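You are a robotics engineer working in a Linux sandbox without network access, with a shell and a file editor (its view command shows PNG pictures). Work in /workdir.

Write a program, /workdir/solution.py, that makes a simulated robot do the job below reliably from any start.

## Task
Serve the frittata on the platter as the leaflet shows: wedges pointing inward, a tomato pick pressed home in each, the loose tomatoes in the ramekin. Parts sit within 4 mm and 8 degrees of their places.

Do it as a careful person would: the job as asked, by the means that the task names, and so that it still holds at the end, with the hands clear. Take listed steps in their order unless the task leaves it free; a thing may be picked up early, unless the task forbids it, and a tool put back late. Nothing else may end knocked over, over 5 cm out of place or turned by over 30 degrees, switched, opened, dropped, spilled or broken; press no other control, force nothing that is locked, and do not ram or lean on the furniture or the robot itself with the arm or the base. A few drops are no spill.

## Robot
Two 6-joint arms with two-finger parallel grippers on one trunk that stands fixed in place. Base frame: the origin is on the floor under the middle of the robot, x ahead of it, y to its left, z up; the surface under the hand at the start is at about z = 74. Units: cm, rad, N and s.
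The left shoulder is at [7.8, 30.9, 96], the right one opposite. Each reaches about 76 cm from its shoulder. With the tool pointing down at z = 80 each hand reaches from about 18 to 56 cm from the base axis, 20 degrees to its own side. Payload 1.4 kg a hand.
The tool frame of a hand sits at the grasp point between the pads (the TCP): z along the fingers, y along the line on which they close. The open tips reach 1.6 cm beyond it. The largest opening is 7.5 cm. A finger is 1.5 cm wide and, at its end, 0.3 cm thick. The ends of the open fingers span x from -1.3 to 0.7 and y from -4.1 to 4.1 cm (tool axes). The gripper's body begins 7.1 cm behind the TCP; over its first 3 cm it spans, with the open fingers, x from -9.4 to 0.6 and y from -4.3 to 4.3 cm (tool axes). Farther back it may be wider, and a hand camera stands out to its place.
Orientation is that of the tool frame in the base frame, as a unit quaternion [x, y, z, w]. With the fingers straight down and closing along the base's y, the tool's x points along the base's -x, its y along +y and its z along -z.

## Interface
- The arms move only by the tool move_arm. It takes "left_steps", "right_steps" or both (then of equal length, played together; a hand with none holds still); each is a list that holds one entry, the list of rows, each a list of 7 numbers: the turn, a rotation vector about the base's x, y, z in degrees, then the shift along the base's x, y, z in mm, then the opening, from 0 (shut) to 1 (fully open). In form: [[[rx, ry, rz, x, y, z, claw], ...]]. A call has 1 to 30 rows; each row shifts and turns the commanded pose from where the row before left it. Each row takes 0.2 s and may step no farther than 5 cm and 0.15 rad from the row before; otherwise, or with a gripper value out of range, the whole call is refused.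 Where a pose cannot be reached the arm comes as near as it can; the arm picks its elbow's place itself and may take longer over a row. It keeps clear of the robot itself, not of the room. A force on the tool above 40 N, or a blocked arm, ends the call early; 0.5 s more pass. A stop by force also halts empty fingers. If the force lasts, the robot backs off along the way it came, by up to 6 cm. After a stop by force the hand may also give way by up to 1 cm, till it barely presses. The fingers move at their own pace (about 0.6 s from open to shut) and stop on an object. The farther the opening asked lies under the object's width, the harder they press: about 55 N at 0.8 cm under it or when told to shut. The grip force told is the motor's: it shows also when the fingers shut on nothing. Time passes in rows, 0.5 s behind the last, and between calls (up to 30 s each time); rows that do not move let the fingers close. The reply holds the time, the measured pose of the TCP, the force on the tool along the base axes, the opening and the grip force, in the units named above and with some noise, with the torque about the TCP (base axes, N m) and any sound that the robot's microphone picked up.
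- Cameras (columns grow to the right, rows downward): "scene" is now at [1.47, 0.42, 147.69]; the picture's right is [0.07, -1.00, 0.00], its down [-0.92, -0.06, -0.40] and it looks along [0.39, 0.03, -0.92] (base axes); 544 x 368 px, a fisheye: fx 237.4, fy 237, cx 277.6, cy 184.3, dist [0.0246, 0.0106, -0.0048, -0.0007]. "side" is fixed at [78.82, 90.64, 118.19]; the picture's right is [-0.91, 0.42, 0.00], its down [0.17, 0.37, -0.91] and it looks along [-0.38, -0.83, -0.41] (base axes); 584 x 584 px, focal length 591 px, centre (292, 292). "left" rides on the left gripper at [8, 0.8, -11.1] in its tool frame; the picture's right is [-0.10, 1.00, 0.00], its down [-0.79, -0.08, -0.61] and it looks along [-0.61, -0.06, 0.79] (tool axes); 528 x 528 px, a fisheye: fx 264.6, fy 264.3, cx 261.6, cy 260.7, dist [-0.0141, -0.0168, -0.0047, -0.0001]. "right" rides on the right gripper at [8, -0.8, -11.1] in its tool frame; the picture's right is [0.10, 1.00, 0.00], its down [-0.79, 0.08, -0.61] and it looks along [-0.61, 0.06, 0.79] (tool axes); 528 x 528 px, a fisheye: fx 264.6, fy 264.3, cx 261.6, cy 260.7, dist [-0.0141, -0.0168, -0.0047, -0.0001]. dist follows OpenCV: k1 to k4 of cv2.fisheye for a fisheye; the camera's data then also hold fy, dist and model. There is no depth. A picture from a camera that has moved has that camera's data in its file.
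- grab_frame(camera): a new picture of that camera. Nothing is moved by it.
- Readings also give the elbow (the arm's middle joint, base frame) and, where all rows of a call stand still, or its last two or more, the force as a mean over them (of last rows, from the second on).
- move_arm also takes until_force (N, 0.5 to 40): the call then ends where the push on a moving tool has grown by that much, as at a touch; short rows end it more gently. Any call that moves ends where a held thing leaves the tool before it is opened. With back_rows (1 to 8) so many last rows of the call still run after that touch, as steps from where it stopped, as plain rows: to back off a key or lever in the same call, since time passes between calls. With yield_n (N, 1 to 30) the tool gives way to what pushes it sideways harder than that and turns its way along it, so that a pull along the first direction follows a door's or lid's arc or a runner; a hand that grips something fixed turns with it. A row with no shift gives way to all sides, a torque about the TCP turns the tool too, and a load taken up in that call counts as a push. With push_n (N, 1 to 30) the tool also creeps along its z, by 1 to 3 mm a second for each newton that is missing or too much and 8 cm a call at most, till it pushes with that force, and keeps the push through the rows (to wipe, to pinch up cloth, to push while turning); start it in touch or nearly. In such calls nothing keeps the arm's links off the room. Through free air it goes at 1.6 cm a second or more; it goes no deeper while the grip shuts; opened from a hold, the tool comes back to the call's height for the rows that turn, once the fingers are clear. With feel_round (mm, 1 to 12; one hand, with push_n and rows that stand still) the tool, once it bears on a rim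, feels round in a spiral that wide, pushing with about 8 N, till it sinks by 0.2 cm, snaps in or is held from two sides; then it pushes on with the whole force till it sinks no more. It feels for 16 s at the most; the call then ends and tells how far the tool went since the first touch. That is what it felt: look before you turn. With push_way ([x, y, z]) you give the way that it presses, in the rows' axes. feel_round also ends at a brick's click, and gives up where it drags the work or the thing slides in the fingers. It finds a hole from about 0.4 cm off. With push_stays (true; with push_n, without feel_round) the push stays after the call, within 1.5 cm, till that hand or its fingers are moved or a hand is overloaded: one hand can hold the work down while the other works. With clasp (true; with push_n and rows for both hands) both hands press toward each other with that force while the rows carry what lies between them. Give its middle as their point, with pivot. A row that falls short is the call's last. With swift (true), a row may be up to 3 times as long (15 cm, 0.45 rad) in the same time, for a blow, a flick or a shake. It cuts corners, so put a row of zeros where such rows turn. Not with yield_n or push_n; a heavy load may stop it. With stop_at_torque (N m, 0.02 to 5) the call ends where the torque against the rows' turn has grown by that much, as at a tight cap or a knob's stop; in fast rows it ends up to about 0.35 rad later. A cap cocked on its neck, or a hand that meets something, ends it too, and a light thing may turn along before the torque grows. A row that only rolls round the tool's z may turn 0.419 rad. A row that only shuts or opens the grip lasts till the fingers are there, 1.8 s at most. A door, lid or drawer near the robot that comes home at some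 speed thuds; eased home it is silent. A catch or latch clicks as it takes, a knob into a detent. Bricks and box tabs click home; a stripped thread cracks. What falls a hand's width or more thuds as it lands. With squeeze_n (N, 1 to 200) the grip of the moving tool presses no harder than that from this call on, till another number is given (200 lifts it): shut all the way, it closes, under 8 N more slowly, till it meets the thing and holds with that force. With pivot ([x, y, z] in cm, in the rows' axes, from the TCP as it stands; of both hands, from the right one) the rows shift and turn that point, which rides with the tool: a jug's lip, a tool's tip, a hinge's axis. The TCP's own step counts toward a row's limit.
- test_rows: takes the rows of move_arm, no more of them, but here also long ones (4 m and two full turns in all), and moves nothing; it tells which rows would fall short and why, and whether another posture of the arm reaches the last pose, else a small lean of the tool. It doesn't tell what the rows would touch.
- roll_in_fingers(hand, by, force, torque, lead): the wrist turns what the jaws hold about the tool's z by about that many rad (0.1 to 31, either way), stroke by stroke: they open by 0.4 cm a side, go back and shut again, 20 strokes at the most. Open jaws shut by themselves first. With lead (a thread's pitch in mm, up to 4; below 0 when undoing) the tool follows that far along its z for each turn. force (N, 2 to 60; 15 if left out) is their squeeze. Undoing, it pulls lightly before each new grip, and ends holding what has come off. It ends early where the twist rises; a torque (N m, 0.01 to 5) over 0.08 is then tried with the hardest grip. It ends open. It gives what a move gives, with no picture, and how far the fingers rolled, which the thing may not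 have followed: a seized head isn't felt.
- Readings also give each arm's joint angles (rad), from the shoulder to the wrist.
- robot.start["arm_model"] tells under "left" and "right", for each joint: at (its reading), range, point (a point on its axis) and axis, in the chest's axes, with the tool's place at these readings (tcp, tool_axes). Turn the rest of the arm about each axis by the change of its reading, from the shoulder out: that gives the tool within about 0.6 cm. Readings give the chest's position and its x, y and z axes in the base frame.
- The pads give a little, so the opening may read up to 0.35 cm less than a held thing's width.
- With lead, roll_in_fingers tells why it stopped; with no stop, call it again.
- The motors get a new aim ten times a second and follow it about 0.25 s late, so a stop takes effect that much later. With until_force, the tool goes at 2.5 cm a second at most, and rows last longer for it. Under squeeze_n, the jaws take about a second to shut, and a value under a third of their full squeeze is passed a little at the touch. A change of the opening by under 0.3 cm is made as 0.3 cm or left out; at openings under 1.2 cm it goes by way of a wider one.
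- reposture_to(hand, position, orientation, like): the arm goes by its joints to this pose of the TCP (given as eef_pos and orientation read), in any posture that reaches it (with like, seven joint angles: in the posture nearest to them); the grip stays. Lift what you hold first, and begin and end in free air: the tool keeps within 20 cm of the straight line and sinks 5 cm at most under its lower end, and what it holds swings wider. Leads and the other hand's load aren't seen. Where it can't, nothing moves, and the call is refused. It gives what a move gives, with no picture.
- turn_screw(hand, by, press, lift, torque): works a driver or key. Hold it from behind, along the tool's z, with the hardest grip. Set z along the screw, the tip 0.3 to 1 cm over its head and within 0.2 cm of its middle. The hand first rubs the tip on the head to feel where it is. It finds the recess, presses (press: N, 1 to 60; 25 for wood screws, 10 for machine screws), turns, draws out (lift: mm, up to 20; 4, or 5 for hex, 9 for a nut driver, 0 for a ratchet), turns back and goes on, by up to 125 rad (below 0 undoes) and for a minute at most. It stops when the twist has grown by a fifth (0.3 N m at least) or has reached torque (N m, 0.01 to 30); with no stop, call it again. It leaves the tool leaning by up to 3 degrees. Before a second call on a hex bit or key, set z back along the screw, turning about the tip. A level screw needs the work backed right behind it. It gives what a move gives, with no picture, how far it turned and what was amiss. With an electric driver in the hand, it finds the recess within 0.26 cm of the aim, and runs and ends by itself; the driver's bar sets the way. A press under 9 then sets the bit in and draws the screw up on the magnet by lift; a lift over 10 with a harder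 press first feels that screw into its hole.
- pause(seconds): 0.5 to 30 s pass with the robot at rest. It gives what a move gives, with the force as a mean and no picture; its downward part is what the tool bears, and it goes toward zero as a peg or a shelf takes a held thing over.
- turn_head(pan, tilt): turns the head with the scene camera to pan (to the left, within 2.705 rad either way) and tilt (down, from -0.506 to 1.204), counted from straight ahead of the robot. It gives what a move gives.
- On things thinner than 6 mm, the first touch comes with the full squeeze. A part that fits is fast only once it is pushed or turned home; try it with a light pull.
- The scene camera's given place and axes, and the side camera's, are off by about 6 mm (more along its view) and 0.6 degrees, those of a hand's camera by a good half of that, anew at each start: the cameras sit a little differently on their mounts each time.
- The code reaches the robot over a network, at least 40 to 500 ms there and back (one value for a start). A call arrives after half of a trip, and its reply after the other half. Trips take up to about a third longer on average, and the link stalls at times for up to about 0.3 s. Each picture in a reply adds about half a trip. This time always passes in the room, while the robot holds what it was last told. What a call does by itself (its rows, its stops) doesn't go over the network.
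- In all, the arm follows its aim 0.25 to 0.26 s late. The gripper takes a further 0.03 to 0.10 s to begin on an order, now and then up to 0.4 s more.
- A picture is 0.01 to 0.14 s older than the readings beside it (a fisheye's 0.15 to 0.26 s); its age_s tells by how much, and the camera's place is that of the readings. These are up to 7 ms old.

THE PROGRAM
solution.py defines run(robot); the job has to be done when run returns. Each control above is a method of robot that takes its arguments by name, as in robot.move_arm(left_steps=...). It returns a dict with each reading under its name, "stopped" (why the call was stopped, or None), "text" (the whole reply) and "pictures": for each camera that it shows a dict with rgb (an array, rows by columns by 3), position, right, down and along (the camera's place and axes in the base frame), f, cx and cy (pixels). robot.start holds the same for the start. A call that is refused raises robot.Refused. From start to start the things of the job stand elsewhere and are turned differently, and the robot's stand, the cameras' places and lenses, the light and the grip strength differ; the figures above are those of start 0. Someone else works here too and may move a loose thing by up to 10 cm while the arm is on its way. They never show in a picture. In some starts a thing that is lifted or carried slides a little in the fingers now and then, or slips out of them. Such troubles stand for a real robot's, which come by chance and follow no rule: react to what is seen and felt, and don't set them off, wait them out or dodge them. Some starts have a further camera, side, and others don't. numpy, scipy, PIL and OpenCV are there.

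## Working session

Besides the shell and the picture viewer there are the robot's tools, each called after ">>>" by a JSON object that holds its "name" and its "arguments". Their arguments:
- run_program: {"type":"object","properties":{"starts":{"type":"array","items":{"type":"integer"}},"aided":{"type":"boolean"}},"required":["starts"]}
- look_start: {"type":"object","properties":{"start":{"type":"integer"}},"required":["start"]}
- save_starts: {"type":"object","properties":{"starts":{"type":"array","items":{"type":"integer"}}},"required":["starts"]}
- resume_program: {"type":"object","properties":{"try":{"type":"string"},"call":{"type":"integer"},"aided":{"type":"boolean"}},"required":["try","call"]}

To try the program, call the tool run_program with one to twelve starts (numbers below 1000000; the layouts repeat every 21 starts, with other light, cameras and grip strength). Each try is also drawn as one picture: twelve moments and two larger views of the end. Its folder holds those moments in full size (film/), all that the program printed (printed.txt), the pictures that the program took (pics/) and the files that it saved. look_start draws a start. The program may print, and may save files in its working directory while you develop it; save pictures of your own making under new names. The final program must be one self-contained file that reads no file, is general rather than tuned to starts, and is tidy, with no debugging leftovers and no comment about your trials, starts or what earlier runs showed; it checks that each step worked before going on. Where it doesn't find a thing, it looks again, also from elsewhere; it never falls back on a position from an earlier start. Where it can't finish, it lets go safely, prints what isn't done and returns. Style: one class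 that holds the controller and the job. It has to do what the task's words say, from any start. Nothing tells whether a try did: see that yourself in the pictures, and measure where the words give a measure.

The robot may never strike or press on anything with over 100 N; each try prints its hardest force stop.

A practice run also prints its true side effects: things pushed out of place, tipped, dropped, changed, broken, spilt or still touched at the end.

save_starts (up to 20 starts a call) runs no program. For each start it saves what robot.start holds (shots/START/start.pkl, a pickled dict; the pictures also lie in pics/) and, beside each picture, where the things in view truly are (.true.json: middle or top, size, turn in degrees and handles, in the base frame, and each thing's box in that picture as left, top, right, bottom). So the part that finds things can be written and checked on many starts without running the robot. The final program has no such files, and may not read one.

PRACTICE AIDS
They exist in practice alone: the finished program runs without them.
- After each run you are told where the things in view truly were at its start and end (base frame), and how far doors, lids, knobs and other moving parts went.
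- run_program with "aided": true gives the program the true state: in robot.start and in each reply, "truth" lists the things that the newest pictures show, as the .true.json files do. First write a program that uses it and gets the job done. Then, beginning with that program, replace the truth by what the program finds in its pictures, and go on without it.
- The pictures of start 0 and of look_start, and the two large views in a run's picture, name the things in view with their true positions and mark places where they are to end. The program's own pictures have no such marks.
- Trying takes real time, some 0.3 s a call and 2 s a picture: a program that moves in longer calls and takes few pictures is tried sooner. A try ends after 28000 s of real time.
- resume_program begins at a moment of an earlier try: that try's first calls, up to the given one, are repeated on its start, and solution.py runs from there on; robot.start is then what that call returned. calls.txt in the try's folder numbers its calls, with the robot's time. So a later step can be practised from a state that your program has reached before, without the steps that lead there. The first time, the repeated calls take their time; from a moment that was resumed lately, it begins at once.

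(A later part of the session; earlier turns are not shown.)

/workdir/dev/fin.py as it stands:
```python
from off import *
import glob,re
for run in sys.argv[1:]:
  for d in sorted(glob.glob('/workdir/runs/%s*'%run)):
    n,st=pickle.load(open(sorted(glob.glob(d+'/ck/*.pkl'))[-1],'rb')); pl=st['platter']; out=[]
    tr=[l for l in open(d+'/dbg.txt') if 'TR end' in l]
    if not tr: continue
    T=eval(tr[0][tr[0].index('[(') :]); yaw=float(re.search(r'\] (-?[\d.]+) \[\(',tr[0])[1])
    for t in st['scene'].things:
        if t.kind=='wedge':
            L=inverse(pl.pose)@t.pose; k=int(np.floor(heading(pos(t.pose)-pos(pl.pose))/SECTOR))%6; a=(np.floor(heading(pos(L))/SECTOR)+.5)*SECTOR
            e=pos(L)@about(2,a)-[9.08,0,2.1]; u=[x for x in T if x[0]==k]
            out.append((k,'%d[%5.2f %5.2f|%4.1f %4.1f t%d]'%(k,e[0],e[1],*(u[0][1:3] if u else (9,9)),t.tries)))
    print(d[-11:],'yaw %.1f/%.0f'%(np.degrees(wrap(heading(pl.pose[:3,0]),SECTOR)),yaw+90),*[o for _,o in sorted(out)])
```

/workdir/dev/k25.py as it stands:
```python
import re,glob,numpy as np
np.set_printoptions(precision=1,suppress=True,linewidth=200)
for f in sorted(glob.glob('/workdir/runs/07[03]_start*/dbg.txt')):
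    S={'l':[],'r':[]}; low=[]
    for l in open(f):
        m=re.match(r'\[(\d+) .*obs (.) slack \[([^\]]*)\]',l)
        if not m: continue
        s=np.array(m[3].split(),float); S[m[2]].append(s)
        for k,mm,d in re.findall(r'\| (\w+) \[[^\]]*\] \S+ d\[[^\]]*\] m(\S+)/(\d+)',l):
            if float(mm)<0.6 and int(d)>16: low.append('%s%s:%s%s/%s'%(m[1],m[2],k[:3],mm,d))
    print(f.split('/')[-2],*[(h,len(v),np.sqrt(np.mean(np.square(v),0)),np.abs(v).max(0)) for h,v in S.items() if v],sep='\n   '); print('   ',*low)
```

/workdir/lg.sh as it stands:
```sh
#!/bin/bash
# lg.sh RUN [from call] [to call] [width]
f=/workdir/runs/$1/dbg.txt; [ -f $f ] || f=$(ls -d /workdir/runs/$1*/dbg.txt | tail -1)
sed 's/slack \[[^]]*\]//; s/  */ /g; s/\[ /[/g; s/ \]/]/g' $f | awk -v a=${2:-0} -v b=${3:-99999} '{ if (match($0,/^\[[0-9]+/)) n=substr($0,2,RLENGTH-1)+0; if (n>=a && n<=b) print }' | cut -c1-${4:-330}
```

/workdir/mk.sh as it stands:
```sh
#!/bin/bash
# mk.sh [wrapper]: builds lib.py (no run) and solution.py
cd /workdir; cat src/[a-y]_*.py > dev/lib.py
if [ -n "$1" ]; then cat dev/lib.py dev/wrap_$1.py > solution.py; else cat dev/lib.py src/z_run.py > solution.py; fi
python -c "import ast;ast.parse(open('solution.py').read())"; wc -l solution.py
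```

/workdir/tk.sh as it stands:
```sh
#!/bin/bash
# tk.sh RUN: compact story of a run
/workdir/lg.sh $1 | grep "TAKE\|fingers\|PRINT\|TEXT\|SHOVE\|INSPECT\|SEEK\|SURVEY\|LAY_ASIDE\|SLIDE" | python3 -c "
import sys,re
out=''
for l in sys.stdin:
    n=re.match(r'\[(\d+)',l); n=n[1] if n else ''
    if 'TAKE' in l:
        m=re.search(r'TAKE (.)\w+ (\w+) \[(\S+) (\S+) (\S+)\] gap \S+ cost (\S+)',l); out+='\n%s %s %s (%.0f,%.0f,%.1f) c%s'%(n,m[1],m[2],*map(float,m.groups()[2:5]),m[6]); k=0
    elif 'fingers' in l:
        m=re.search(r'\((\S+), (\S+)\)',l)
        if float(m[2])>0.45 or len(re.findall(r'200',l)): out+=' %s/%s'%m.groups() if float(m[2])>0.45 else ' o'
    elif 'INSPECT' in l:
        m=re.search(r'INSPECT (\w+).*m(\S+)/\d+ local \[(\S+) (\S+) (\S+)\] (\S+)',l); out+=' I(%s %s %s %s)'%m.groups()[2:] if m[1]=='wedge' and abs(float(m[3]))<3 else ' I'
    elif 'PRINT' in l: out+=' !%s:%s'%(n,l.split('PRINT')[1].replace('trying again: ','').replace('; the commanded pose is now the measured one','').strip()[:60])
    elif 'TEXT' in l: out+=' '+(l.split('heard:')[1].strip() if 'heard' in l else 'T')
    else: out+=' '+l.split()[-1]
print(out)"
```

```bash
cd /workdir; sed -i 's/07\[03\]_start/074_start/' dev/k25.py; python dev/k25.py | sed 's/array//g'; cd dev; python fin.py 074; cd ..; ./tk.sh 074_start20; ./tk.sh 074_start47; nproc; uptime; ps aux --sort=-%cpu | head -5 | cut -c1-150
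```

```text
074_start20
   ('l', 61, ([1.7, 2.3, 1.3, 1.1, 1.6, 1.6]), ([4.3, 6.6, 4. , 3.6, 3.9, 4.7]))
   ('r', 71, ([1.4, 1. , 0.8, 0.7, 1.3, 1.2]), ([4.6, 3. , 2.2, 2. , 3.9, 3.2]))
    206r:ram0.54/67 208r:ram0.50/44 214r:ram0.59/68 943l:pla0.55/31
074_start47
   ('l', 43, ([1.2, 1.5, 1. , 1.1, 1.1, 1.5]), ([3. , 2.8, 2.3, 2.7, 2.3, 2.8]))
   ('r', 62, ([1.7, 1.1, 1. , 0.9, 0.8, 1.2]), ([4.5, 3.5, 2.3, 2.2, 2. , 3. ]))
    179r:ram0.56/63 181r:ram0.44/45 698r:wed0.54/114
074_start20 yaw -0.4/-1 0[ 0.03  0.18| 0.1  0.2 t1] 1[ 0.09  0.14| 0.0  0.2 t1] 2[ 0.03  0.00|-0.0  0.1 t1] 3[ 0.13 -0.04| 0.1  0.1 t0] 4[-0.13 -0.11|-0.1  0.1 t1] 5[-0.17  0.06|-0.0  0.1 t2]
074_start47 yaw -1.5/-1 0[-0.01 -0.01|-0.0  0.0 t2] 1[-0.16 -0.07|-0.2 -0.0 t0] 2[-0.06 -0.10|-0.0 -0.1 t1] 3[ 0.01  0.10| 0.1 -0.0 t0] 4[-0.06  0.16|-0.1  0.1 t1] 5[-0.13  0.03|-0.1  0.0 t0]
 SURVEY
48 r pick (41,13,75.2) c2.5 0.0/42.6 2.34/2.5 LAY_ASIDE
70 l pick (26,-8,75.2) c3.8 0.0/36.5 2.64/1.5 LAY_ASIDE
93 r pick (39,-0,75.2) c1.6 0.0/27.2 2.34/2.5 LAY_ASIDE SLIDE_PLATTER 0.59/27.9
136 r ramekin (77,-17,74.0) c2.3 I
140 r ramekin (77,-17,74.0) c2.4 0.0/37.7 0.49/5.9 0.44/22.4 I
170 r tomato (50,-32,75.9) c0.1 0.0/37.8 2.34/2.5
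193 r tomato (38,-38,75.2) c0.0 0.0/38.4 2.34/1.9
214 r tomato (53,-39,75.2) c0.1 I
218 r tomato (53,-39,75.2) c0.1 0.0/38.4 2.34/2.0
240 r tomato (65,-35,75.2) c0.1 I
245 r tomato (65,-35,75.2) c0.1 0.0/38.4 2.34/2.0
268 l wedge (44,29,76.0) c1.1 5.01/4.5 4.88/10.5 I(-0.08 -0.05 0.01 -0)
292 l wedge (56,29,76.5) c0.8 4.99/5.8 4.89/10.7 I(0.12 0.13 -0.01 -0)
319 l wedge (45,38,75.9) c0.7 4.95/6.4 4.86/11.7 I(-0.06 -0.07 0.01 -0)
344 l wedge (55,45,76.5) c0.9 4.97/5.5 4.88/11.6 I(0.18 0.06 0.01 0)
370 l wedge (67,37,76.1) c6.2 3.51/6.9 3.45/13.1 T !384:a pose was out of reach LAY_ASIDE
395 l wedge (37,52,75.3) c0.2 4.97/7.4 4.89/12.7 I(-0.04 0.08 -0.01 0)
417 l wedge (67,50,75.7) c11.1 I
422 l wedge (66,50,75.6) c10.4 3.68/3.2 3.06/12.2 !436:the grip on the wedge failed SEEK
444 l wedge (67,50,75.6) c7.6 I
449 l wedge (67,50,75.6) c7.0 3.8/2.6 3.48/10.7 LAY_ASIDE
471 l wedge (37,52,75.3) c2.6 4.95/7.3 4.88/12.4 I(-0.25 0.1 0. 0)
499 r pick (41,-29,75.2) c0.1 0.0/27.5 2.35/2.9 2.17/20.1 snap T I(-0.27 0.04 -0.02 0)
550 l wedge (51,9,76.1) c1.1 5.01/4.3 4.9/10.7 I(0.08 0.16 -0. 0)
575 r pick (37,-18,75.2) c1.6 0.0/42.4 2.34/2.1 2.15/19.6 snap I(0.11 0.21 -0. 1)
622 l wedge (43,13,76.1) c0.4 4.94/6.7 4.86/12.1 I(0.12 0.16 -0.01 1)
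646 r pick (45,-38,75.2) c1.6 0.0/42.6 2.34/2.5 2.17/20.6 snap I(-0.23 -0.19 -0.02 -1)
693 l wedge (51,-0,76.1) c2.5 3.63/3.9 3.54/10.8 I(0.19 0.16 -0.02 -0)
723 l wedge (51,-0,76.1) c4.0 3.71/7.9 3.64/13.2 I(-0.09 0.05 -0.02 -0)
745 r pick (53,-14,75.2) c5.4 0.0/42.2 !760:the grip on the pick failed SEEK
766 r pick (59,-37,75.2) c1.4 0.0/41.9 2.34/2.3 LAY_ASIDE
787 r pick (37,-20,75.2) c0.1 0.0/27.6 2.34/2.4 2.17/20.4 snap I(0.37 0.06 -0.01 0)
839 l wedge (35,9,76.1) c2.4 3.61/3.9 3.51/10.7 I(0.06 0.04 -0.01 -0)
861 l pick (27,-12,75.2) c2.2 0.0/40.8 2.34/2.0 LAY_ASIDE
881 r pick (35,-18,75.2) c1.6 0.0/42.2 2.34/2.6 2.15/20.0 snap I(0.28 -0.08 -0.01 0)
927 l wedge (43,-5,76.1) c2.5 4.99/5.0 4.88/10.4 I(-0.05 -0.08 -0.02 -1)
953 r pick (54,-14,75.2) c6.7 I
958 r pick (54,-14,75.2) c6.3 0.0/42.0 2.63/1.3 LAY_ASIDE
976 r pick (37,-20,75.2) c1.6 0.0/40.5 2.34/2.6 2.17/20.5 snap I(0.18 0.07 -0.02 1) I !1030:the frittata is served
 SURVEY
48 r pick (36,2,75.2) c1.6 0.0/41.9 2.34/2.0 LAY_ASIDE
69 l pick (35,-17,75.2) c3.6 0.0/42.3 2.34/2.2 LAY_ASIDE SLIDE_PLATTER 0.43/27.1 T !111:the hand is not on the rim SLIDE_PLATTER 0.6/26.9 SEEK
134 r ramekin (77,-29,74.0) c1.9 I
139 r ramekin (77,-29,74.0) c2.0 0.0/37.9 0.46/3.2 0.4/23.0 I
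166 r tomato (38,-25,75.2) c0.0 0.0/41.8 2.34/2.2
187 r tomato (58,-36,75.2) c0.0 0.0/38.4 2.34/1.7
209 r tomato (51,-44,75.2) c0.2 I
213 r tomato (51,-44,75.2) c0.2 0.0/38.6 2.34/1.6
235 r tomato (57,-45,75.2) c0.2 I
240 r tomato (57,-45,75.2) c0.2 0.0/38.1 2.34/2.2
260 l wedge (47,22,76.5) c1.1 5.02/3.4 4.88/9.4 I(0.16 -0.05 -0. -1)
284 l wedge (47,38,76.5) c1.1 4.93/6.3 4.84/11.5 I(-0.02 0.14 -0. 0)
308 l wedge (36,23,75.3) c1.9 4.94/6.2 4.85/10.5 I(0.09 -0.07 0.01 0)
334 l wedge (64,27,76.5) c2.9 4.94/6.0 4.85/10.5 I(0.24 0.03 -0.01 -0)
362 l wedge (61,38,76.5) c0.5 I !366:the wedge is not where it was SEEK
372 l wedge (58,35,76.5) c0.5 I
376 l wedge (58,35,76.5) c0.5 4.94/6.2 4.84/10.6 I(0.13 0.06 0. -0)
398 l wedge (62,45,75.3) c3.4 3.49/2.7 3.37/9.7 I(0.12 -0.06 -0.01 -1)
423 r pick (28,-29,75.2) c0.1 0.0/38.4 2.34/2.2 2.16/20.6 snap I(-0.1 0.18 -0.02 1)
472 l wedge (50,5,76.1) c1.6 4.94/5.6 4.85/11.2 T !485:stopped in row 7 (left hand): the held thing left the tool SEEK
491 l wedge (51,6,76.5) c2.9 4.92/8.1 4.85/12.3 I(-0.02 -0.04 -0.02 -0)
511 r pick (37,-32,75.2) c0.1 0.0/42.3 2.34/2.3 2.16/20.6 snap I(-0.16 -0.05 0. 1)
562 r pick (33,-18,75.2) c1.6 0.0/42.2 2.34/2.5 2.12/18.2 snap I(-0.05 0.02 -0.02 -4)
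610 r pick (37,-42,75.2) c1.8 0.0/40.0 2.34/2.6 2.16/19.7 snap I(-0.06 0.15 -0.01 -0)
658 r pick (66,-23,75.2) c4.7 0.0/41.9 2.34/2.3 2.17/17.8 snap I(0.38 -0.02 -0.04 -0)
705 l wedge (42,-9,76.1) c2.5 3.68/7.6 3.62/13.1 I(-0.07 0.15 -0.01 1)
733 l wedge (34,6,76.0) c2.0 4.94/5.8 4.84/11.5 I(0.01 -0.08 -0.01 -1)
759 l pick (48,-16,75.2) c2.0 I
765 l pick (48,-16,75.2) c2.1 0.0/37.6 2.42/7.6 LAY_ASIDE
789 r pick (31,-18,75.2) c0.1 0.0/42.1 2.34/2.5 2.17/17.4 snap I(0.11 0.05 -0.05 1) I !846:the frittata is served
2
 03:49:38 up 1 day,  6:45,  0 users,  load average: 0.49, 0.18, 0.14
USER       PID %CPU %MEM    VSZ   RSS TTY      STAT START   TIME COMMAND
root         1  0.5  0.4  69056 17152 ?        S<Ll Dec27  10:23 /process_api --firecracker-init --addr 0.0.0.0:2024 --max-ws-buffer-size 32768 --bloc
root     21752  0.4  0.0      0     0 ?        I    Dec28   1:32 [kdamond.0]
root     24500  0.1  0.0      0     0 ?        I    03:48   0:00 [kworker/1:0-events_power_efficient]
```

```bash
cd /workdir; python - <<'E'
import re
s=open('src/a_geometry.py').read().rstrip('\n')+'\n'; open('src/a_geometry.py','w').write(s)
E
./mk.sh; python - <<'E'
import ast,re,collections
src=open('/workdir/solution.py').read(); t=ast.parse(src)
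names=collections.Counter(re.findall(r'[A-Za-z_]\w*',src))
for n in ast.walk(t):
    if isinstance(n,(ast.FunctionDef,ast.ClassDef)) and names[n.name]<2: print('unused def',n.name)
    if isinstance(n,ast.FunctionDef):
        body=ast.get_source_segment(src,n); c=collections.Counter(re.findall(r'[A-Za-z_]\w*',body))
        for a in n.args.args:
            if c[a.arg]<2: print('unused arg',n.name,a.arg)
        for m in ast.walk(n):
            if isinstance(m,ast.Name) and isinstance(m.ctx,ast.Store) and c[m.id]<2 and m.id!='_': print('unused local',n.name,m.id)
    if isinstance(n,ast.Attribute) and isinstance(n.ctx,ast.Store) and names[n.attr]<2: print('unused attr',n.attr)
for n in t.body:
    if isinstance(n,ast.Assign):
        for m in ast.walk(n):
            if isinstance(m,ast.Name) and isinstance(m.ctx,ast.Store) and names[m.id]<2: print('unused const',m.id)
print('max line',max(map(len,src.split('\n'))), 'triple blanks',src.count('\n\n\n\n'), sum(len(l)>140 for l in src.split('\n')))
E
cd dev; timeout 200 python sym.py 3 2>&1 | tail -5
```

```text
2366 solution.py
unused def __init__
unused def serve_ramekin
unused def serve_tomato
unused def serve_wedge
unused def serve_pick
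max line 162 triple blanks 0 12
    return nudged(pose(np.eye(3), arm.base), arm.flaws[24:] if offset is None else offset)
  File "/workdir/dev/lib.py", line 100, in nudged
    return pose(turn(twist[:3]) @ rot(frame), pos(frame) + twist[3:])
                                              ~~~~~~~~~~~^~~~~~~~~~~
ValueError: operands could not be broadcast together with shapes (3,) (0,) 
```

>>> {"name": "run_program", "arguments": {"starts": [200,201,202,203,204,205,206,207,208,209,210,211], "aided": false}}

```text
start 200: the program ran to its end; ended at 2647 s after 1114 calls; force stops 0; side effects: none; picture: runs/075_start200/film.png
truly, at the start (base frame, cm): serving platter middle [56.5, 6.0, 74.8], turned -90.0 degrees; salad ramekin middle [66.8, -22.4, 75.7], turned 82.0 degrees; salad tomato middle [67.4, -12.9, 75.2], turned 47.0 degrees; salad tomato middle [24.9, -5.7, 75.2], turned -22.0 degrees; salad tomato middle [38.7, -14.8, 75.2], turned -151.0 degrees; salad tomato middle [35.5, -23.4, 75.2], turned -96.0 degrees; frittata wedge middle [51.1, 49.6, 76.5], turned -94.0 degrees; frittata wedge middle [46.9, 34.3, 76.5], turned 0.0 degrees; frittata wedge middle [36.5, 8.5, 75.3], turned 105.0 degrees; frittata wedge middle [60.4, 38.9, 76.5], turned -115.0 degrees; frittata wedge middle [69.2, 45.0, 75.3], turned -91.0 degrees; frittata wedge middle [34.5, 21.7, 75.3], turned -40.0 degrees; tomato pick middle [43.6, -36.0, 75.2], turned -66.0 degrees; tomato pick middle [48.6, -18.9, 75.2], turned -9.0 degrees; tomato pick middle [65.5, -33.4, 75.2], turned -37.0 degrees; tomato pick middle [55.4, -30.2, 75.2], turned 176.0 degrees
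truly, at the end (base frame, cm): serving platter middle [42.4, 5.7, 74.8], turned -88.0 degrees; salad ramekin middle [42.4, 5.6, 76.5], turned 153.0 degrees; salad tomato middle [40.1, 5.4, 76.4], turned 42.0 degrees; salad tomato middle [42.2, 7.5, 76.4], turned -6.0 degrees; salad tomato middle [44.1, 5.7, 76.4], turned -155.0 degrees; salad tomato middle [42.4, 3.8, 76.4], turned -72.0 degrees; frittata wedge middle [50.0, 10.7, 76.1], turned 33.0 degrees; frittata wedge middle [50.4, 1.4, 76.1], turned -28.0 degrees; frittata wedge middle [42.0, 14.6, 76.1], turned 92.0 degrees; frittata wedge middle [34.6, 0.8, 76.1], turned -148.0 degrees; frittata wedge middle [34.4, 9.8, 76.1], turned 153.0 degrees; frittata wedge middle [42.8, -3.3, 76.1], turned -88.0 degrees; tomato pick middle [51.7, 0.7, 79.1], turned -87.0 degrees; tomato pick middle [33.4, 0.1, 79.1], turned -78.0 degrees; tomato pick middle [51.1, 11.4, 79.1], turned -144.0 degrees; tomato pick middle [42.9, -4.7, 79.1], turned -93.0 degrees
trying again: the hand is not on the rim
trying again: the hand is not on the rim
trying again: stopped in row 11 (right hand): the held thing left the tool; the commanded pose is now the measured one
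the frittata is served

start 201: the program ran to its end; ended at 3058 s after 1146 calls; force stops 0; side effects: none; picture: runs/075_start201/film.png
truly, at the start (base frame, cm): serving platter middle [56.5, -4.0, 74.8], turned -90.0 degrees; salad ramekin middle [70.9, -38.5, 75.7], turned -26.0 degrees; salad tomato middle [55.5, -49.1, 75.2], turned 81.0 degrees; salad tomato middle [48.6, -24.4, 75.2], turned 100.0 degrees; salad tomato middle [38.0, -23.0, 75.2], turned -82.0 degrees; salad tomato middle [30.3, -25.1, 75.2], turned -41.0 degrees; frittata wedge middle [51.9, 35.5, 76.5], turned -9.0 degrees; frittata wedge middle [72.8, 27.1, 75.7], turned -132.0 degrees; frittata wedge middle [34.5, 2.0, 75.3], turned -77.0 degrees; frittata wedge middle [41.4, 32.0, 75.3], turned 58.0 degrees; frittata wedge middle [63.9, 38.7, 76.1], turned -131.0 degrees; frittata wedge middle [67.5, 18.4, 76.7], turned -1.0 degrees; tomato pick middle [46.2, -40.6, 75.8], turned 38.0 degrees; tomato pick middle [47.4, -29.4, 75.2], turned -113.0 degrees; tomato pick middle [33.4, -8.6, 75.2], turned -147.0 degrees; tomato pick middle [31.5, -16.9, 75.2], turned 49.0 degrees
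truly, at the end (base frame, cm): serving platter middle [42.5, -1.2, 74.8], turned -89.0 degrees; salad ramekin middle [42.5, -1.2, 76.5], turned 76.0 degrees; salad tomato middle [40.5, -1.3, 76.4], turned 157.0 degrees; salad tomato middle [42.6, -2.7, 76.4], turned -173.0 degrees; salad tomato middle [42.3, 0.7, 76.4], turned -63.0 degrees; salad tomato middle [44.6, -1.3, 76.4], turned -115.0 degrees; frittata wedge middle [50.5, -5.7, 76.1], turned -29.0 degrees; frittata wedge middle [34.5, 3.0, 76.1], turned 151.0 degrees; frittata wedge middle [50.2, 3.4, 76.1], turned 31.0 degrees; frittata wedge middle [42.7, -10.3, 76.1], turned -89.0 degrees; frittata wedge middle [34.8, -5.9, 76.1], turned -149.0 degrees; frittata wedge middle [42.4, 7.8, 76.1], turned 91.0 degrees; tomato pick middle [42.4, 9.2, 79.1], turned -96.0 degrees; tomato pick middle [33.6, -6.6, 79.1], turned -53.0 degrees; tomato pick middle [51.4, 4.2, 79.1], turned -97.0 degrees; tomato pick middle [51.7, -6.3, 79.1], turned -109.0 degrees
trying again: stopped in row 9 (left hand): the held thing left the tool; the commanded pose is now the measured one
trying again: the grip on the wedge failed
trying again: stopped in row 8 (left hand): the held thing left the tool; the commanded pose is now the measured one
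trying again: stopped in row 19 (left hand): the held thing left the tool; the commanded pose is now the measured one
trying again: the pick does not lie as its grasp was planned
trying again: the pick does not turn in the fingers
the frittata is served

start 202: the program ran to its end; ended at 2221 s after 956 calls; force stops 0; side effects: none; picture: runs/075_start202/film.png
truly, at the start (base frame, cm): serving platter middle [56.5, 1.0, 74.8], turned -90.0 degrees; salad ramekin middle [67.0, -22.5, 75.7], turned -90.0 degrees; salad tomato middle [32.6, -25.6, 75.2], turned 88.0 degrees; salad tomato middle [35.2, -17.2, 75.2], turned 16.0 degrees; salad tomato middle [38.9, -28.2, 75.2], turned -42.0 degrees; salad tomato middle [66.3, -32.6, 75.2], turned -107.0 degrees; frittata wedge middle [63.1, 47.5, 75.3], turned -91.0 degrees; frittata wedge middle [47.4, 31.9, 76.5], turned -166.0 degrees; frittata wedge middle [47.2, 22.0, 76.5], turned 0.0 degrees; frittata wedge middle [54.8, 44.7, 76.0], turned -68.0 degrees; frittata wedge middle [60.4, 30.0, 76.5], turned 180.0 degrees; frittata wedge middle [34.7, 18.5, 75.3], turned 22.0 degrees; tomato pick middle [49.0, -16.7, 75.2], turned 46.0 degrees; tomato pick middle [78.8, -30.1, 75.2], turned 36.0 degrees; tomato pick middle [53.1, -43.3, 75.2], turned 27.0 degrees; tomato pick middle [63.7, -39.4, 75.2], turned 139.0 degrees
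truly, at the end (base frame, cm): serving platter middle [42.3, 0.8, 74.8], turned -93.0 degrees; salad ramekin middle [42.3, 0.9, 76.5], turned -25.0 degrees; salad tomato middle [44.2, 0.7, 76.4], turned 125.0 degrees; salad tomato middle [42.4, 3.0, 76.4], turned 61.0 degrees; salad tomato middle [40.3, 0.7, 76.4], turned -15.0 degrees; salad tomato middle [42.4, -1.2, 76.4], turned -27.0 degrees; frittata wedge middle [34.6, 5.7, 76.1], turned 147.0 degrees; frittata wedge middle [34.4, -3.5, 76.1], turned -153.0 degrees; frittata wedge middle [42.0, -8.2, 76.1], turned -92.0 degrees; frittata wedge middle [50.4, 5.0, 76.1], turned 28.0 degrees; frittata wedge middle [42.8, 9.8, 76.1], turned 87.0 degrees; frittata wedge middle [50.0, -3.9, 76.1], turned -33.0 degrees; tomato pick middle [42.0, -9.6, 79.1], turned -99.0 degrees; tomato pick middle [33.1, -4.1, 79.1], turned -48.0 degrees; tomato pick middle [42.9, 11.2, 79.1], turned -104.0 degrees; tomato pick middle [33.4, 6.5, 79.1], turned -64.0 degrees
trying again: the hand is not on the rim
trying again: the wedge is not where it was
the frittata is served

start 203: the program ran to its end; ended at 2644 s after 964 calls; force stops 0; side effects: none; picture: runs/075_start203/film.png
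truly, at the start (base frame, cm): serving platter middle [56.5, -4.0, 74.8], turned -90.0 degrees; salad ramekin middle [65.9, -27.2, 75.7], turned -92.0 degrees; salad tomato middle [58.6, -40.3, 75.2], turned 179.0 degrees; salad tomato middle [25.7, -38.7, 75.2], turned 178.0 degrees; salad tomato middle [27.9, -25.3, 75.2], turned -99.0 degrees; salad tomato middle [36.7, -18.5, 75.2], turned 8.0 degrees; frittata wedge middle [38.8, 37.8, 75.4], turned 21.0 degrees; frittata wedge middle [50.4, 37.0, 76.5], turned 105.0 degrees; frittata wedge middle [39.4, 19.0, 75.7], turned -73.0 degrees; frittata wedge middle [61.0, 43.3, 75.3], turned -97.0 degrees; frittata wedge middle [52.6, 26.0, 76.5], turned 27.0 degrees; frittata wedge middle [68.5, 14.2, 75.7], turned -149.0 degrees; tomato pick middle [43.6, -29.5, 75.8], turned 71.0 degrees; tomato pick middle [56.0, -46.6, 75.2], turned -156.0 degrees; tomato pick middle [40.0, -41.9, 75.2], turned -81.0 degrees; tomato pick middle [63.7, -36.4, 75.2], turned -172.0 degrees
truly, at the end (base frame, cm): serving platter middle [42.3, -2.9, 74.8], turned -89.0 degrees; salad ramekin middle [42.4, -2.9, 76.5], turned -24.0 degrees; salad tomato middle [40.6, -3.3, 76.4], turned -104.0 degrees; salad tomato middle [44.4, -3.0, 76.4], turned -107.0 degrees; salad tomato middle [42.3, -1.1, 76.4], turned -103.0 degrees; salad tomato middle [43.0, -5.1, 76.4], turned 91.0 degrees; frittata wedge middle [38.8, 37.8, 75.4], turned 21.0 degrees; frittata wedge middle [50.0, 1.7, 76.1], turned 31.0 degrees; frittata wedge middle [50.2, -7.3, 76.1], turned -30.0 degrees; frittata wedge middle [34.5, -7.6, 76.1], turned -150.0 degrees; frittata wedge middle [42.5, -12.1, 76.1], turned -90.0 degrees; frittata wedge middle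 [42.1, 6.0, 76.1], turned 92.0 degrees; tomato pick middle [51.2, 2.4, 79.1], turned -109.0 degrees; tomato pick middle [33.3, -8.3, 79.1], turned -85.0 degrees; tomato pick middle [42.1, 7.4, 79.1], turned -88.0 degrees; tomato pick middle [42.5, -13.5, 79.1], turned -96.0 degrees
trying again: the platter has shifted
not in place: wedge (1 of 6), pick (1 of 6)

start 204: the program ran to its end; ended at 2913 s after 1055 calls; force stops 0; side effects: none; picture: runs/075_start204/film.png
truly, at the start (base frame, cm): serving platter middle [56.5, 1.0, 74.8], turned -90.0 degrees; salad ramekin middle [66.2, -25.4, 75.7], turned 25.0 degrees; salad tomato middle [36.0, -10.7, 75.2], turned -97.0 degrees; salad tomato middle [37.3, -1.3, 75.2], turned -86.0 degrees; salad tomato middle [53.1, -42.1, 75.2], turned 105.0 degrees; salad tomato middle [58.0, -40.8, 75.2], turned -163.0 degrees; frittata wedge middle [59.0, 44.6, 75.9], turned -63.0 degrees; frittata wedge middle [51.4, 29.6, 76.5], turned 1.0 degrees; frittata wedge middle [36.5, 23.1, 75.3], turned 87.0 degrees; frittata wedge middle [70.9, 37.3, 76.3], turned -67.0 degrees; frittata wedge middle [62.5, 23.8, 76.5], turned -56.0 degrees; frittata wedge middle [34.1, 12.0, 75.3], turned -51.0 degrees; tomato pick middle [49.9, -13.5, 75.6], turned 45.0 degrees; tomato pick middle [68.9, -38.0, 75.2], turned 66.0 degrees; tomato pick middle [34.8, -29.5, 75.2], turned 130.0 degrees; tomato pick middle [39.3, -24.8, 75.2], turned -166.0 degrees
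truly, at the end (base frame, cm): serving platter middle [43.3, 1.8, 74.8], turned -88.0 degrees; salad ramekin middle [43.3, 1.8, 76.5], turned 87.0 degrees; salad tomato middle [43.5, 0.1, 76.4], turned -138.0 degrees; salad tomato middle [41.2, 2.1, 76.4], turned 170.0 degrees; salad tomato middle [45.2, 1.9, 76.4], turned 106.0 degrees; salad tomato middle [43.1, 3.8, 76.4], turned -58.0 degrees; frittata wedge middle [43.0, 10.7, 76.1], turned 92.0 degrees; frittata wedge middle [43.6, -7.2, 76.1], turned -87.0 degrees; frittata wedge middle [51.4, -2.5, 76.1], turned -28.0 degrees; frittata wedge middle [35.2, 6.0, 76.1], turned 152.0 degrees; frittata wedge middle [50.9, 6.8, 76.1], turned 33.0 degrees; frittata wedge middle [35.7, -3.1, 76.1], turned -147.0 degrees; tomato pick middle [43.6, -8.6, 79.1], turned 79.0 degrees; tomato pick middle [34.6, -3.8, 79.1], turned -41.0 degrees; tomato pick middle [52.6, -3.2, 79.1], turned -109.0 degrees; tomato pick middle [42.9, 12.1, 79.1], turned 22.0 degrees
trying again: the wedge is not where it was
trying again: the wedge cannot be set down as it is held
trying again: stopped in row 30 (left hand): the held thing left the tool; the commanded pose is now the measured one
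trying again: the pick does not lie as its grasp was planned
the frittata is served

start 205: the program ran to its end; ended at 2451 s after 1036 calls; force stops 0; side effects: none; picture: runs/075_start205/film.png
truly, at the start (base frame, cm): serving platter middle [56.5, -4.0, 74.8], turned -90.0 degrees; salad ramekin middle [67.7, -25.4, 75.7], turned -174.0 degrees; salad tomato middle [65.4, -33.3, 75.2], turned -99.0 degrees; salad tomato middle [73.8, -33.8, 75.2], turned 43.0 degrees; salad tomato middle [46.8, -28.2, 75.8], turned 82.0 degrees; salad tomato middle [33.9, -33.6, 75.2], turned 12.0 degrees; frittata wedge middle [54.3, 39.8, 75.4], turned -151.0 degrees; frittata wedge middle [38.3, 25.4, 75.3], turned 95.0 degrees; frittata wedge middle [33.8, 9.2, 75.3], turned -1.0 degrees; frittata wedge middle [68.2, 25.8, 76.5], turned -73.0 degrees; frittata wedge middle [62.1, 42.5, 75.3], turned -88.0 degrees; frittata wedge middle [63.0, 16.5, 76.5], turned -177.0 degrees; tomato pick middle [43.2, -46.2, 75.2], turned 79.0 degrees; tomato pick middle [25.7, -41.4, 75.2], turned 36.0 degrees; tomato pick middle [28.5, -12.2, 75.2], turned -48.0 degrees; tomato pick middle [53.5, -43.1, 75.2], turned 59.0 degrees
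truly, at the end (base frame, cm): serving platter middle [42.2, -4.1, 74.8], turned -98.0 degrees; salad ramekin middle [42.2, -4.0, 76.5], turned 168.0 degrees; salad tomato middle [44.1, -4.2, 76.4], turned -103.0 degrees; salad tomato middle [40.2, -3.8, 76.4], turned 12.0 degrees; salad tomato middle [42.4, -2.0, 76.4], turned 55.0 degrees; salad tomato middle [42.1, -5.6, 76.4], turned 37.0 degrees; frittata wedge middle [33.7, -7.4, 76.1], turned -157.0 degrees; frittata wedge middle [49.4, -9.6, 76.1], turned -38.0 degrees; frittata wedge middle [40.8, -13.0, 76.1], turned -98.0 degrees; frittata wedge middle [35.0, 1.5, 76.1], turned 142.0 degrees; frittata wedge middle [43.4, 4.9, 76.1], turned 83.0 degrees; frittata wedge middle [50.5, -0.6, 76.1], turned 23.0 degrees; tomato pick middle [40.6, -14.4, 79.1], turned -99.0 degrees; tomato pick middle [33.9, 2.3, 79.1], turned -76.0 degrees; tomato pick middle [32.4, -7.9, 79.1], turned -76.0 degrees; tomato pick middle [50.5, -10.5, 79.1], turned -104.0 degrees
trying again: the hand is not on the rim
trying again: the hand is not on the rim
the frittata is served

start 206: the program ran to its end; ended at 2399 s after 966 calls; force stops 0; side effects: none; picture: runs/075_start206/film.png
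truly, at the start (base frame, cm): serving platter middle [56.5, 1.0, 74.8], turned -90.0 degrees; salad ramekin middle [66.6, -21.4, 75.7], turned 148.0 degrees; salad tomato middle [30.2, -17.5, 75.2], turned -161.0 degrees; salad tomato middle [36.8, -1.6, 75.2], turned 53.0 degrees; salad tomato middle [58.7, -36.5, 75.2], turned 55.0 degrees; salad tomato middle [73.6, -35.2, 75.2], turned 63.0 degrees; frittata wedge middle [48.6, 39.7, 76.5], turned -160.0 degrees; frittata wedge middle [37.5, 32.1, 75.3], turned -96.0 degrees; frittata wedge middle [35.4, 17.4, 75.3], turned -42.0 degrees; frittata wedge middle [47.5, 28.6, 76.5], turned 16.0 degrees; frittata wedge middle [64.7, 23.9, 76.5], turned 72.0 degrees; frittata wedge middle [63.8, 45.0, 75.3], turned 146.0 degrees; tomato pick middle [34.8, 6.6, 75.2], turned 38.0 degrees; tomato pick middle [47.7, -33.3, 75.2], turned 62.0 degrees; tomato pick middle [45.9, -27.5, 75.8], turned -87.0 degrees; tomato pick middle [39.0, -19.6, 75.2], turned 157.0 degrees
truly, at the end (base frame, cm): serving platter middle [41.9, 1.1, 74.8], turned -92.0 degrees; salad ramekin middle [41.9, 1.2, 76.5], turned 140.0 degrees; salad tomato middle [43.7, 1.2, 76.4], turned -91.0 degrees; salad tomato middle [40.3, 1.2, 76.4], turned 23.0 degrees; salad tomato middle [41.6, 3.4, 76.4], turned 157.0 degrees; salad tomato middle [41.7, -0.9, 76.4], turned 140.0 degrees; frittata wedge middle [33.7, -3.2, 76.1], turned -153.0 degrees; frittata wedge middle [49.9, 5.4, 76.1], turned 28.0 degrees; frittata wedge middle [41.5, -7.9, 76.1], turned -92.0 degrees; frittata wedge middle [49.5, -3.8, 76.1], turned -33.0 degrees; frittata wedge middle [34.1, 6.0, 76.1], turned 148.0 degrees; frittata wedge middle [42.1, 10.1, 76.1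], turned 88.0 degrees; tomato pick middle [50.7, -4.6, 79.1], turned -102.0 degrees; tomato pick middle [41.4, -9.3, 79.1], turned -45.0 degrees; tomato pick middle [51.1, 6.0, 79.1], turned -88.0 degrees; tomato pick middle [32.9, 6.7, 79.1], turned 40.0 degrees
trying again: the hand is not on the rim
trying again: the wedge is not where it was
the frittata is served

start 207: the program ran to its end; ended at 2465 s after 952 calls; force stops 0; side effects: none; picture: runs/075_start207/film.png
truly, at the start (base frame, cm): serving platter middle [56.5, 1.0, 74.8], turned -90.0 degrees; salad ramekin middle [68.8, -23.0, 75.7], turned -91.0 degrees; salad tomato middle [36.9, -35.8, 75.2], turned -111.0 degrees; salad tomato middle [29.2, -19.8, 75.2], turned 104.0 degrees; salad tomato middle [76.4, -23.9, 75.2], turned 176.0 degrees; salad tomato middle [34.7, -14.5, 75.2], turned 100.0 degrees; frittata wedge middle [44.9, 40.5, 76.5], turned -99.0 degrees; frittata wedge middle [34.8, 18.4, 75.3], turned 12.0 degrees; frittata wedge middle [42.5, 28.7, 76.5], turned -41.0 degrees; frittata wedge middle [60.4, 45.8, 75.3], turned -153.0 degrees; frittata wedge middle [54.9, 30.9, 76.5], turned 91.0 degrees; frittata wedge middle [60.4, 22.0, 76.5], turned 180.0 degrees; tomato pick middle [55.1, -38.1, 75.2], turned -97.0 degrees; tomato pick middle [64.7, -35.3, 75.2], turned -121.0 degrees; tomato pick middle [48.2, -43.4, 75.2], turned 14.0 degrees; tomato pick middle [35.7, -1.2, 75.2], turned 166.0 degrees
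truly, at the end (base frame, cm): serving platter middle [42.4, 0.6, 74.8], turned -91.0 degrees; salad ramekin middle [42.3, 0.6, 76.5], turned -12.0 degrees; salad tomato middle [44.1, 0.5, 76.4], turned -111.0 degrees; salad tomato middle [42.2, 2.4, 76.4], turned 58.0 degrees; salad tomato middle [40.1, 0.8, 76.4], turned 157.0 degrees; salad tomato middle [42.2, -1.1, 76.4], turned 112.0 degrees; frittata wedge middle [34.5, -3.7, 76.1], turned -152.0 degrees; frittata wedge middle [50.2, -4.1, 76.1], turned -31.0 degrees; frittata wedge middle [42.2, -8.4, 76.1], turned -91.0 degrees; frittata wedge middle [34.8, 5.3, 76.1], turned 149.0 degrees; frittata wedge middle [50.3, 5.0, 76.1], turned 29.0 degrees; frittata wedge middle [42.6, 9.8, 76.1], turned 89.0 degrees; tomato pick middle [51.6, 5.7, 79.1], turned -97.0 degrees; tomato pick middle [42.7, 11.2, 79.1], turned -98.0 degrees; tomato pick middle [51.4, -4.9, 79.1], turned -97.0 degrees; tomato pick middle [33.6, 6.0, 79.1], turned -74.0 degrees
trying again: the platter is not where it was
trying again: stopped in row 8 (left hand): the held thing left the tool; the commanded pose is now the measured one
the frittata is served

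start 208: the program ran to its end; ended at 2391 s after 953 calls; force stops 1, the hardest at 40 N; side effects: none; picture: runs/075_start208/film.png
truly, at the start (base frame, cm): serving platter middle [56.5, 6.0, 74.8], turned -90.0 degrees; salad ramekin middle [78.4, -20.6, 75.7], turned 88.0 degrees; salad tomato middle [63.3, -33.9, 75.2], turned 96.0 degrees; salad tomato middle [36.3, -26.4, 75.2], turned -129.0 degrees; salad tomato middle [37.0, -14.5, 75.2], turned 33.0 degrees; salad tomato middle [57.4, -33.6, 75.2], turned 88.0 degrees; frittata wedge middle [54.9, 53.0, 75.6], turned -150.0 degrees; frittata wedge middle [36.9, 41.6, 75.3], turned -71.0 degrees; frittata wedge middle [36.1, 10.9, 75.3], turned 90.0 degrees; frittata wedge middle [45.8, 27.6, 76.5], turned 114.0 degrees; frittata wedge middle [34.5, 26.7, 75.3], turned -43.0 degrees; frittata wedge middle [64.6, 28.2, 76.5], turned 169.0 degrees; tomato pick middle [65.9, -13.5, 75.2], turned 153.0 degrees; tomato pick middle [30.8, -36.1, 75.2], turned -11.0 degrees; tomato pick middle [36.1, 2.1, 75.2], turned 167.0 degrees; tomato pick middle [24.5, -13.2, 75.2], turned -67.0 degrees
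truly, at the end (base frame, cm): serving platter middle [42.3, 6.4, 74.8], turned -90.0 degrees; salad ramekin middle [42.4, 6.4, 76.5], turned 159.0 degrees; salad tomato middle [40.5, 6.3, 76.4], turned 100.0 degrees; salad tomato middle [44.6, 6.4, 76.4], turned -71.0 degrees; salad tomato middle [42.4, 7.9, 76.4], turned 34.0 degrees; salad tomato middle [42.5, 4.2, 76.4], turned 146.0 degrees; frittata wedge middle [54.9, 53.0, 75.6], turned -150.0 degrees; frittata wedge middle [34.4, 1.8, 76.1], turned -150.0 degrees; frittata wedge middle [42.2, -2.7, 76.1], turned -88.0 degrees; frittata wedge middle [50.1, 10.9, 76.1], turned 30.0 degrees; frittata wedge middle [50.2, 1.7, 76.1], turned -31.0 degrees; frittata wedge middle [42.5, 15.4, 76.1], turned 91.0 degrees; tomato pick middle [65.9, -13.5, 75.2], turned 153.0 degrees; tomato pick middle [42.5, 16.8, 79.1], turned -82.0 degrees; tomato pick middle [42.3, -4.1, 79.1], turned -89.0 degrees; tomato pick middle [51.3, 11.6, 79.1], turned -125.0 degrees
trying again: the hand is not on the rim
trying again: the ramekin is not where it was
trying again: stopped in row 3 (left hand): the force on the tool passed its limit at 40 N (the readings are from after the stop); the commanded pose is now the measured one
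not in place: wedge (1 of 6), pick (1 of 6)

start 209: the program ran to its end; ended at 3106 s after 1094 calls; force stops 0; side effects: none; picture: runs/075_start209/film.png
truly, at the start (base frame, cm): serving platter middle [61.5, 6.0, 74.8], turned -90.0 degrees; salad ramekin middle [76.8, -17.0, 75.7], turned -2.0 degrees; salad tomato middle [53.0, -38.5, 75.2], turned -142.0 degrees; salad tomato middle [37.9, -37.3, 75.2], turned -78.0 degrees; salad tomato middle [64.9, -34.4, 75.2], turned 156.0 degrees; salad tomato middle [50.4, -31.5, 75.8], turned -17.0 degrees; frittata wedge middle [54.8, 45.3, 76.5], turned -10.0 degrees; frittata wedge middle [44.9, 38.5, 76.0], turned 21.0 degrees; frittata wedge middle [44.0, 29.7, 76.1], turned -6.0 degrees; frittata wedge middle [66.7, 49.9, 75.7], turned -36.0 degrees; frittata wedge middle [66.6, 37.6, 76.5], turned 19.0 degrees; frittata wedge middle [56.3, 29.0, 76.5], turned -32.0 degrees; tomato pick middle [39.6, 0.2, 75.2], turned 63.0 degrees; tomato pick middle [41.3, 13.7, 75.2], turned -47.0 degrees; tomato pick middle [40.8, -28.4, 75.2], turned 80.0 degrees; tomato pick middle [59.0, -36.5, 75.2], turned -71.0 degrees
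truly, at the end (base frame, cm): serving platter middle [42.9, 4.7, 74.8], turned -90.0 degrees; salad ramekin middle [43.0, 4.8, 76.5], turned 67.0 degrees; salad tomato middle [41.1, 4.8, 76.4], turned -53.0 degrees; salad tomato middle [43.1, 6.6, 76.4], turned 26.0 degrees; salad tomato middle [43.1, 2.9, 76.4], turned -121.0 degrees; salad tomato middle [45.1, 4.8, 76.4], turned -4.0 degrees; frittata wedge middle [35.0, 0.1, 76.1], turned -150.0 degrees; frittata wedge middle [50.6, 9.1, 76.1], turned 29.0 degrees; frittata wedge middle [50.6, 0.3, 76.1], turned -30.0 degrees; frittata wedge middle [35.1, 9.3, 76.1], turned 149.0 degrees; frittata wedge middle [43.0, 13.8, 76.1], turned 89.0 degrees; frittata wedge middle [42.8, -4.5, 76.1], turned -89.0 degrees; tomato pick middle [43.0, 15.2, 79.1], turned -84.0 degrees; tomato pick middle [51.8, -0.4, 79.1], turned -98.0 degrees; tomato pick middle [51.9, 9.8, 79.1], turned -110.0 degrees; tomato pick middle [42.8, -5.9, 79.1], turned -90.0 degrees
trying again: stopped in row 10 (left hand): the held thing left the tool; the commanded pose is now the measured one
trying again: the grip on the pick failed
trying again: stopped in row 8 (left hand): the held thing left the tool; the commanded pose is now the measured one
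the frittata is served

start 210: the program ran to its end; ended at 2210 s after 925 calls; force stops 0; side effects: none; picture: runs/075_start210/film.png
truly, at the start (base frame, cm): serving platter middle [56.5, 1.0, 74.8], turned -90.0 degrees; salad ramekin middle [66.4, -20.9, 75.7], turned -93.0 degrees; salad tomato middle [32.6, 2.7, 75.2], turned 36.0 degrees; salad tomato middle [58.1, -42.7, 75.2], turned -22.0 degrees; salad tomato middle [44.0, -23.8, 75.8], turned 71.0 degrees; salad tomato middle [34.3, -22.5, 75.2], turned -154.0 degrees; frittata wedge middle [59.6, 46.8, 75.3], turned -39.0 degrees; frittata wedge middle [36.0, 16.8, 75.3], turned 3.0 degrees; frittata wedge middle [47.2, 22.0, 76.5], turned 0.0 degrees; frittata wedge middle [44.1, 40.5, 76.5], turned 3.0 degrees; frittata wedge middle [60.4, 30.0, 76.5], turned 180.0 degrees; frittata wedge middle [50.1, 31.3, 76.5], turned 103.0 degrees; tomato pick middle [36.0, -4.1, 75.2], turned 122.0 degrees; tomato pick middle [74.5, -30.0, 75.2], turned -27.0 degrees; tomato pick middle [31.9, -41.7, 75.2], turned -117.0 degrees; tomato pick middle [45.3, -43.2, 75.2], turned 87.0 degrees
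truly, at the end (base frame, cm): serving platter middle [43.4, 1.5, 74.8], turned -89.0 degrees; salad ramekin middle [43.4, 1.4, 76.5], turned -39.0 degrees; salad tomato middle [43.2, -0.6, 76.4], turned 75.0 degrees; salad tomato middle [41.4, 1.2, 76.4], turned 72.0 degrees; salad tomato middle [43.3, 3.1, 76.4], turned 119.0 degrees; salad tomato middle [45.2, 1.4, 76.4], turned -158.0 degrees; frittata wedge middle [35.5, 5.8, 76.1], turned 149.0 degrees; frittata wedge middle [43.2, 10.5, 76.1], turned 92.0 degrees; frittata wedge middle [51.3, -2.8, 76.1], turned -29.0 degrees; frittata wedge middle [51.0, 6.3, 76.1], turned 31.0 degrees; frittata wedge middle [35.6, -3.2, 76.1], turned -147.0 degrees; frittata wedge middle [43.4, -7.6, 76.1], turned -89.0 degrees; tomato pick middle [52.6, -3.5, 79.1], turned -100.0 degrees; tomato pick middle [34.4, -3.9, 79.1], turned -81.0 degrees; tomato pick middle [43.4, -9.0, 79.1], turned -131.0 degrees; tomato pick middle [43.1, 11.9, 79.1], turned -85.0 degrees
trying again: the hand is not on the rim
trying again: the platter has shifted
trying again: the tomato is not where it was
the frittata is served

start 211: the program ran to its end; ended at 2421 s after 1009 calls; force stops 0; side effects: none; picture: runs/075_start211/film.png
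truly, at the start (base frame, cm): serving platter middle [56.5, -4.0, 74.8], turned -90.0 degrees; salad ramekin middle [73.6, -38.0, 75.7], turned -157.0 degrees; salad tomato middle [56.6, -42.0, 75.2], turned -119.0 degrees; salad tomato middle [36.6, -30.7, 75.2], turned 75.0 degrees; salad tomato middle [51.3, -46.7, 75.2], turned 21.0 degrees; salad tomato middle [30.7, -1.0, 75.2], turned 15.0 degrees; frittata wedge middle [50.5, 33.6, 76.5], turned 8.0 degrees; frittata wedge middle [49.6, 25.6, 76.5], turned -11.0 degrees; frittata wedge middle [51.3, 16.4, 76.5], turned 179.0 degrees; frittata wedge middle [59.8, 39.7, 76.2], turned 131.0 degrees; frittata wedge middle [71.8, 33.3, 76.1], turned 3.0 degrees; frittata wedge middle [67.9, 21.1, 76.5], turned -93.0 degrees; tomato pick middle [22.9, -17.7, 75.2], turned 100.0 degrees; tomato pick middle [43.9, -37.7, 75.8], turned 100.0 degrees; tomato pick middle [27.3, -44.0, 75.2], turned -165.0 degrees; tomato pick middle [42.4, -21.3, 75.8], turned 165.0 degrees
truly, at the end (base frame, cm): serving platter middle [42.3, -1.1, 74.8], turned -89.0 degrees; salad ramekin middle [42.4, -1.1, 76.5], turned -68.0 degrees; salad tomato middle [42.4, 0.7, 76.4], turned -20.0 degrees; salad tomato middle [44.6, -1.1, 76.4], turned 106.0 degrees; salad tomato middle [40.7, -1.3, 76.4], turned 40.0 degrees; salad tomato middle [42.8, -3.1, 76.4], turned 55.0 degrees; frittata wedge middle [42.6, -10.0, 76.1], turned -89.0 degrees; frittata wedge middle [50.1, -5.5, 76.1], turned -29.0 degrees; frittata wedge middle [50.1, 3.7, 76.1], turned 32.0 degrees; frittata wedge middle [34.7, -5.8, 76.1], turned -148.0 degrees; frittata wedge middle [42.2, 8.0, 76.1], turned 92.0 degrees; frittata wedge middle [34.4,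 3.2, 76.1], turned 151.0 degrees; tomato pick middle [42.6, -11.4, 79.1], turned -127.0 degrees; tomato pick middle [51.4, -6.1, 79.1], turned -103.0 degrees; tomato pick middle [33.5, -6.6, 79.1], turned -81.0 degrees; tomato pick middle [51.3, 4.4, 79.1], turned -58.0 degrees
trying again: a pose was out of reach
the frittata is served
```

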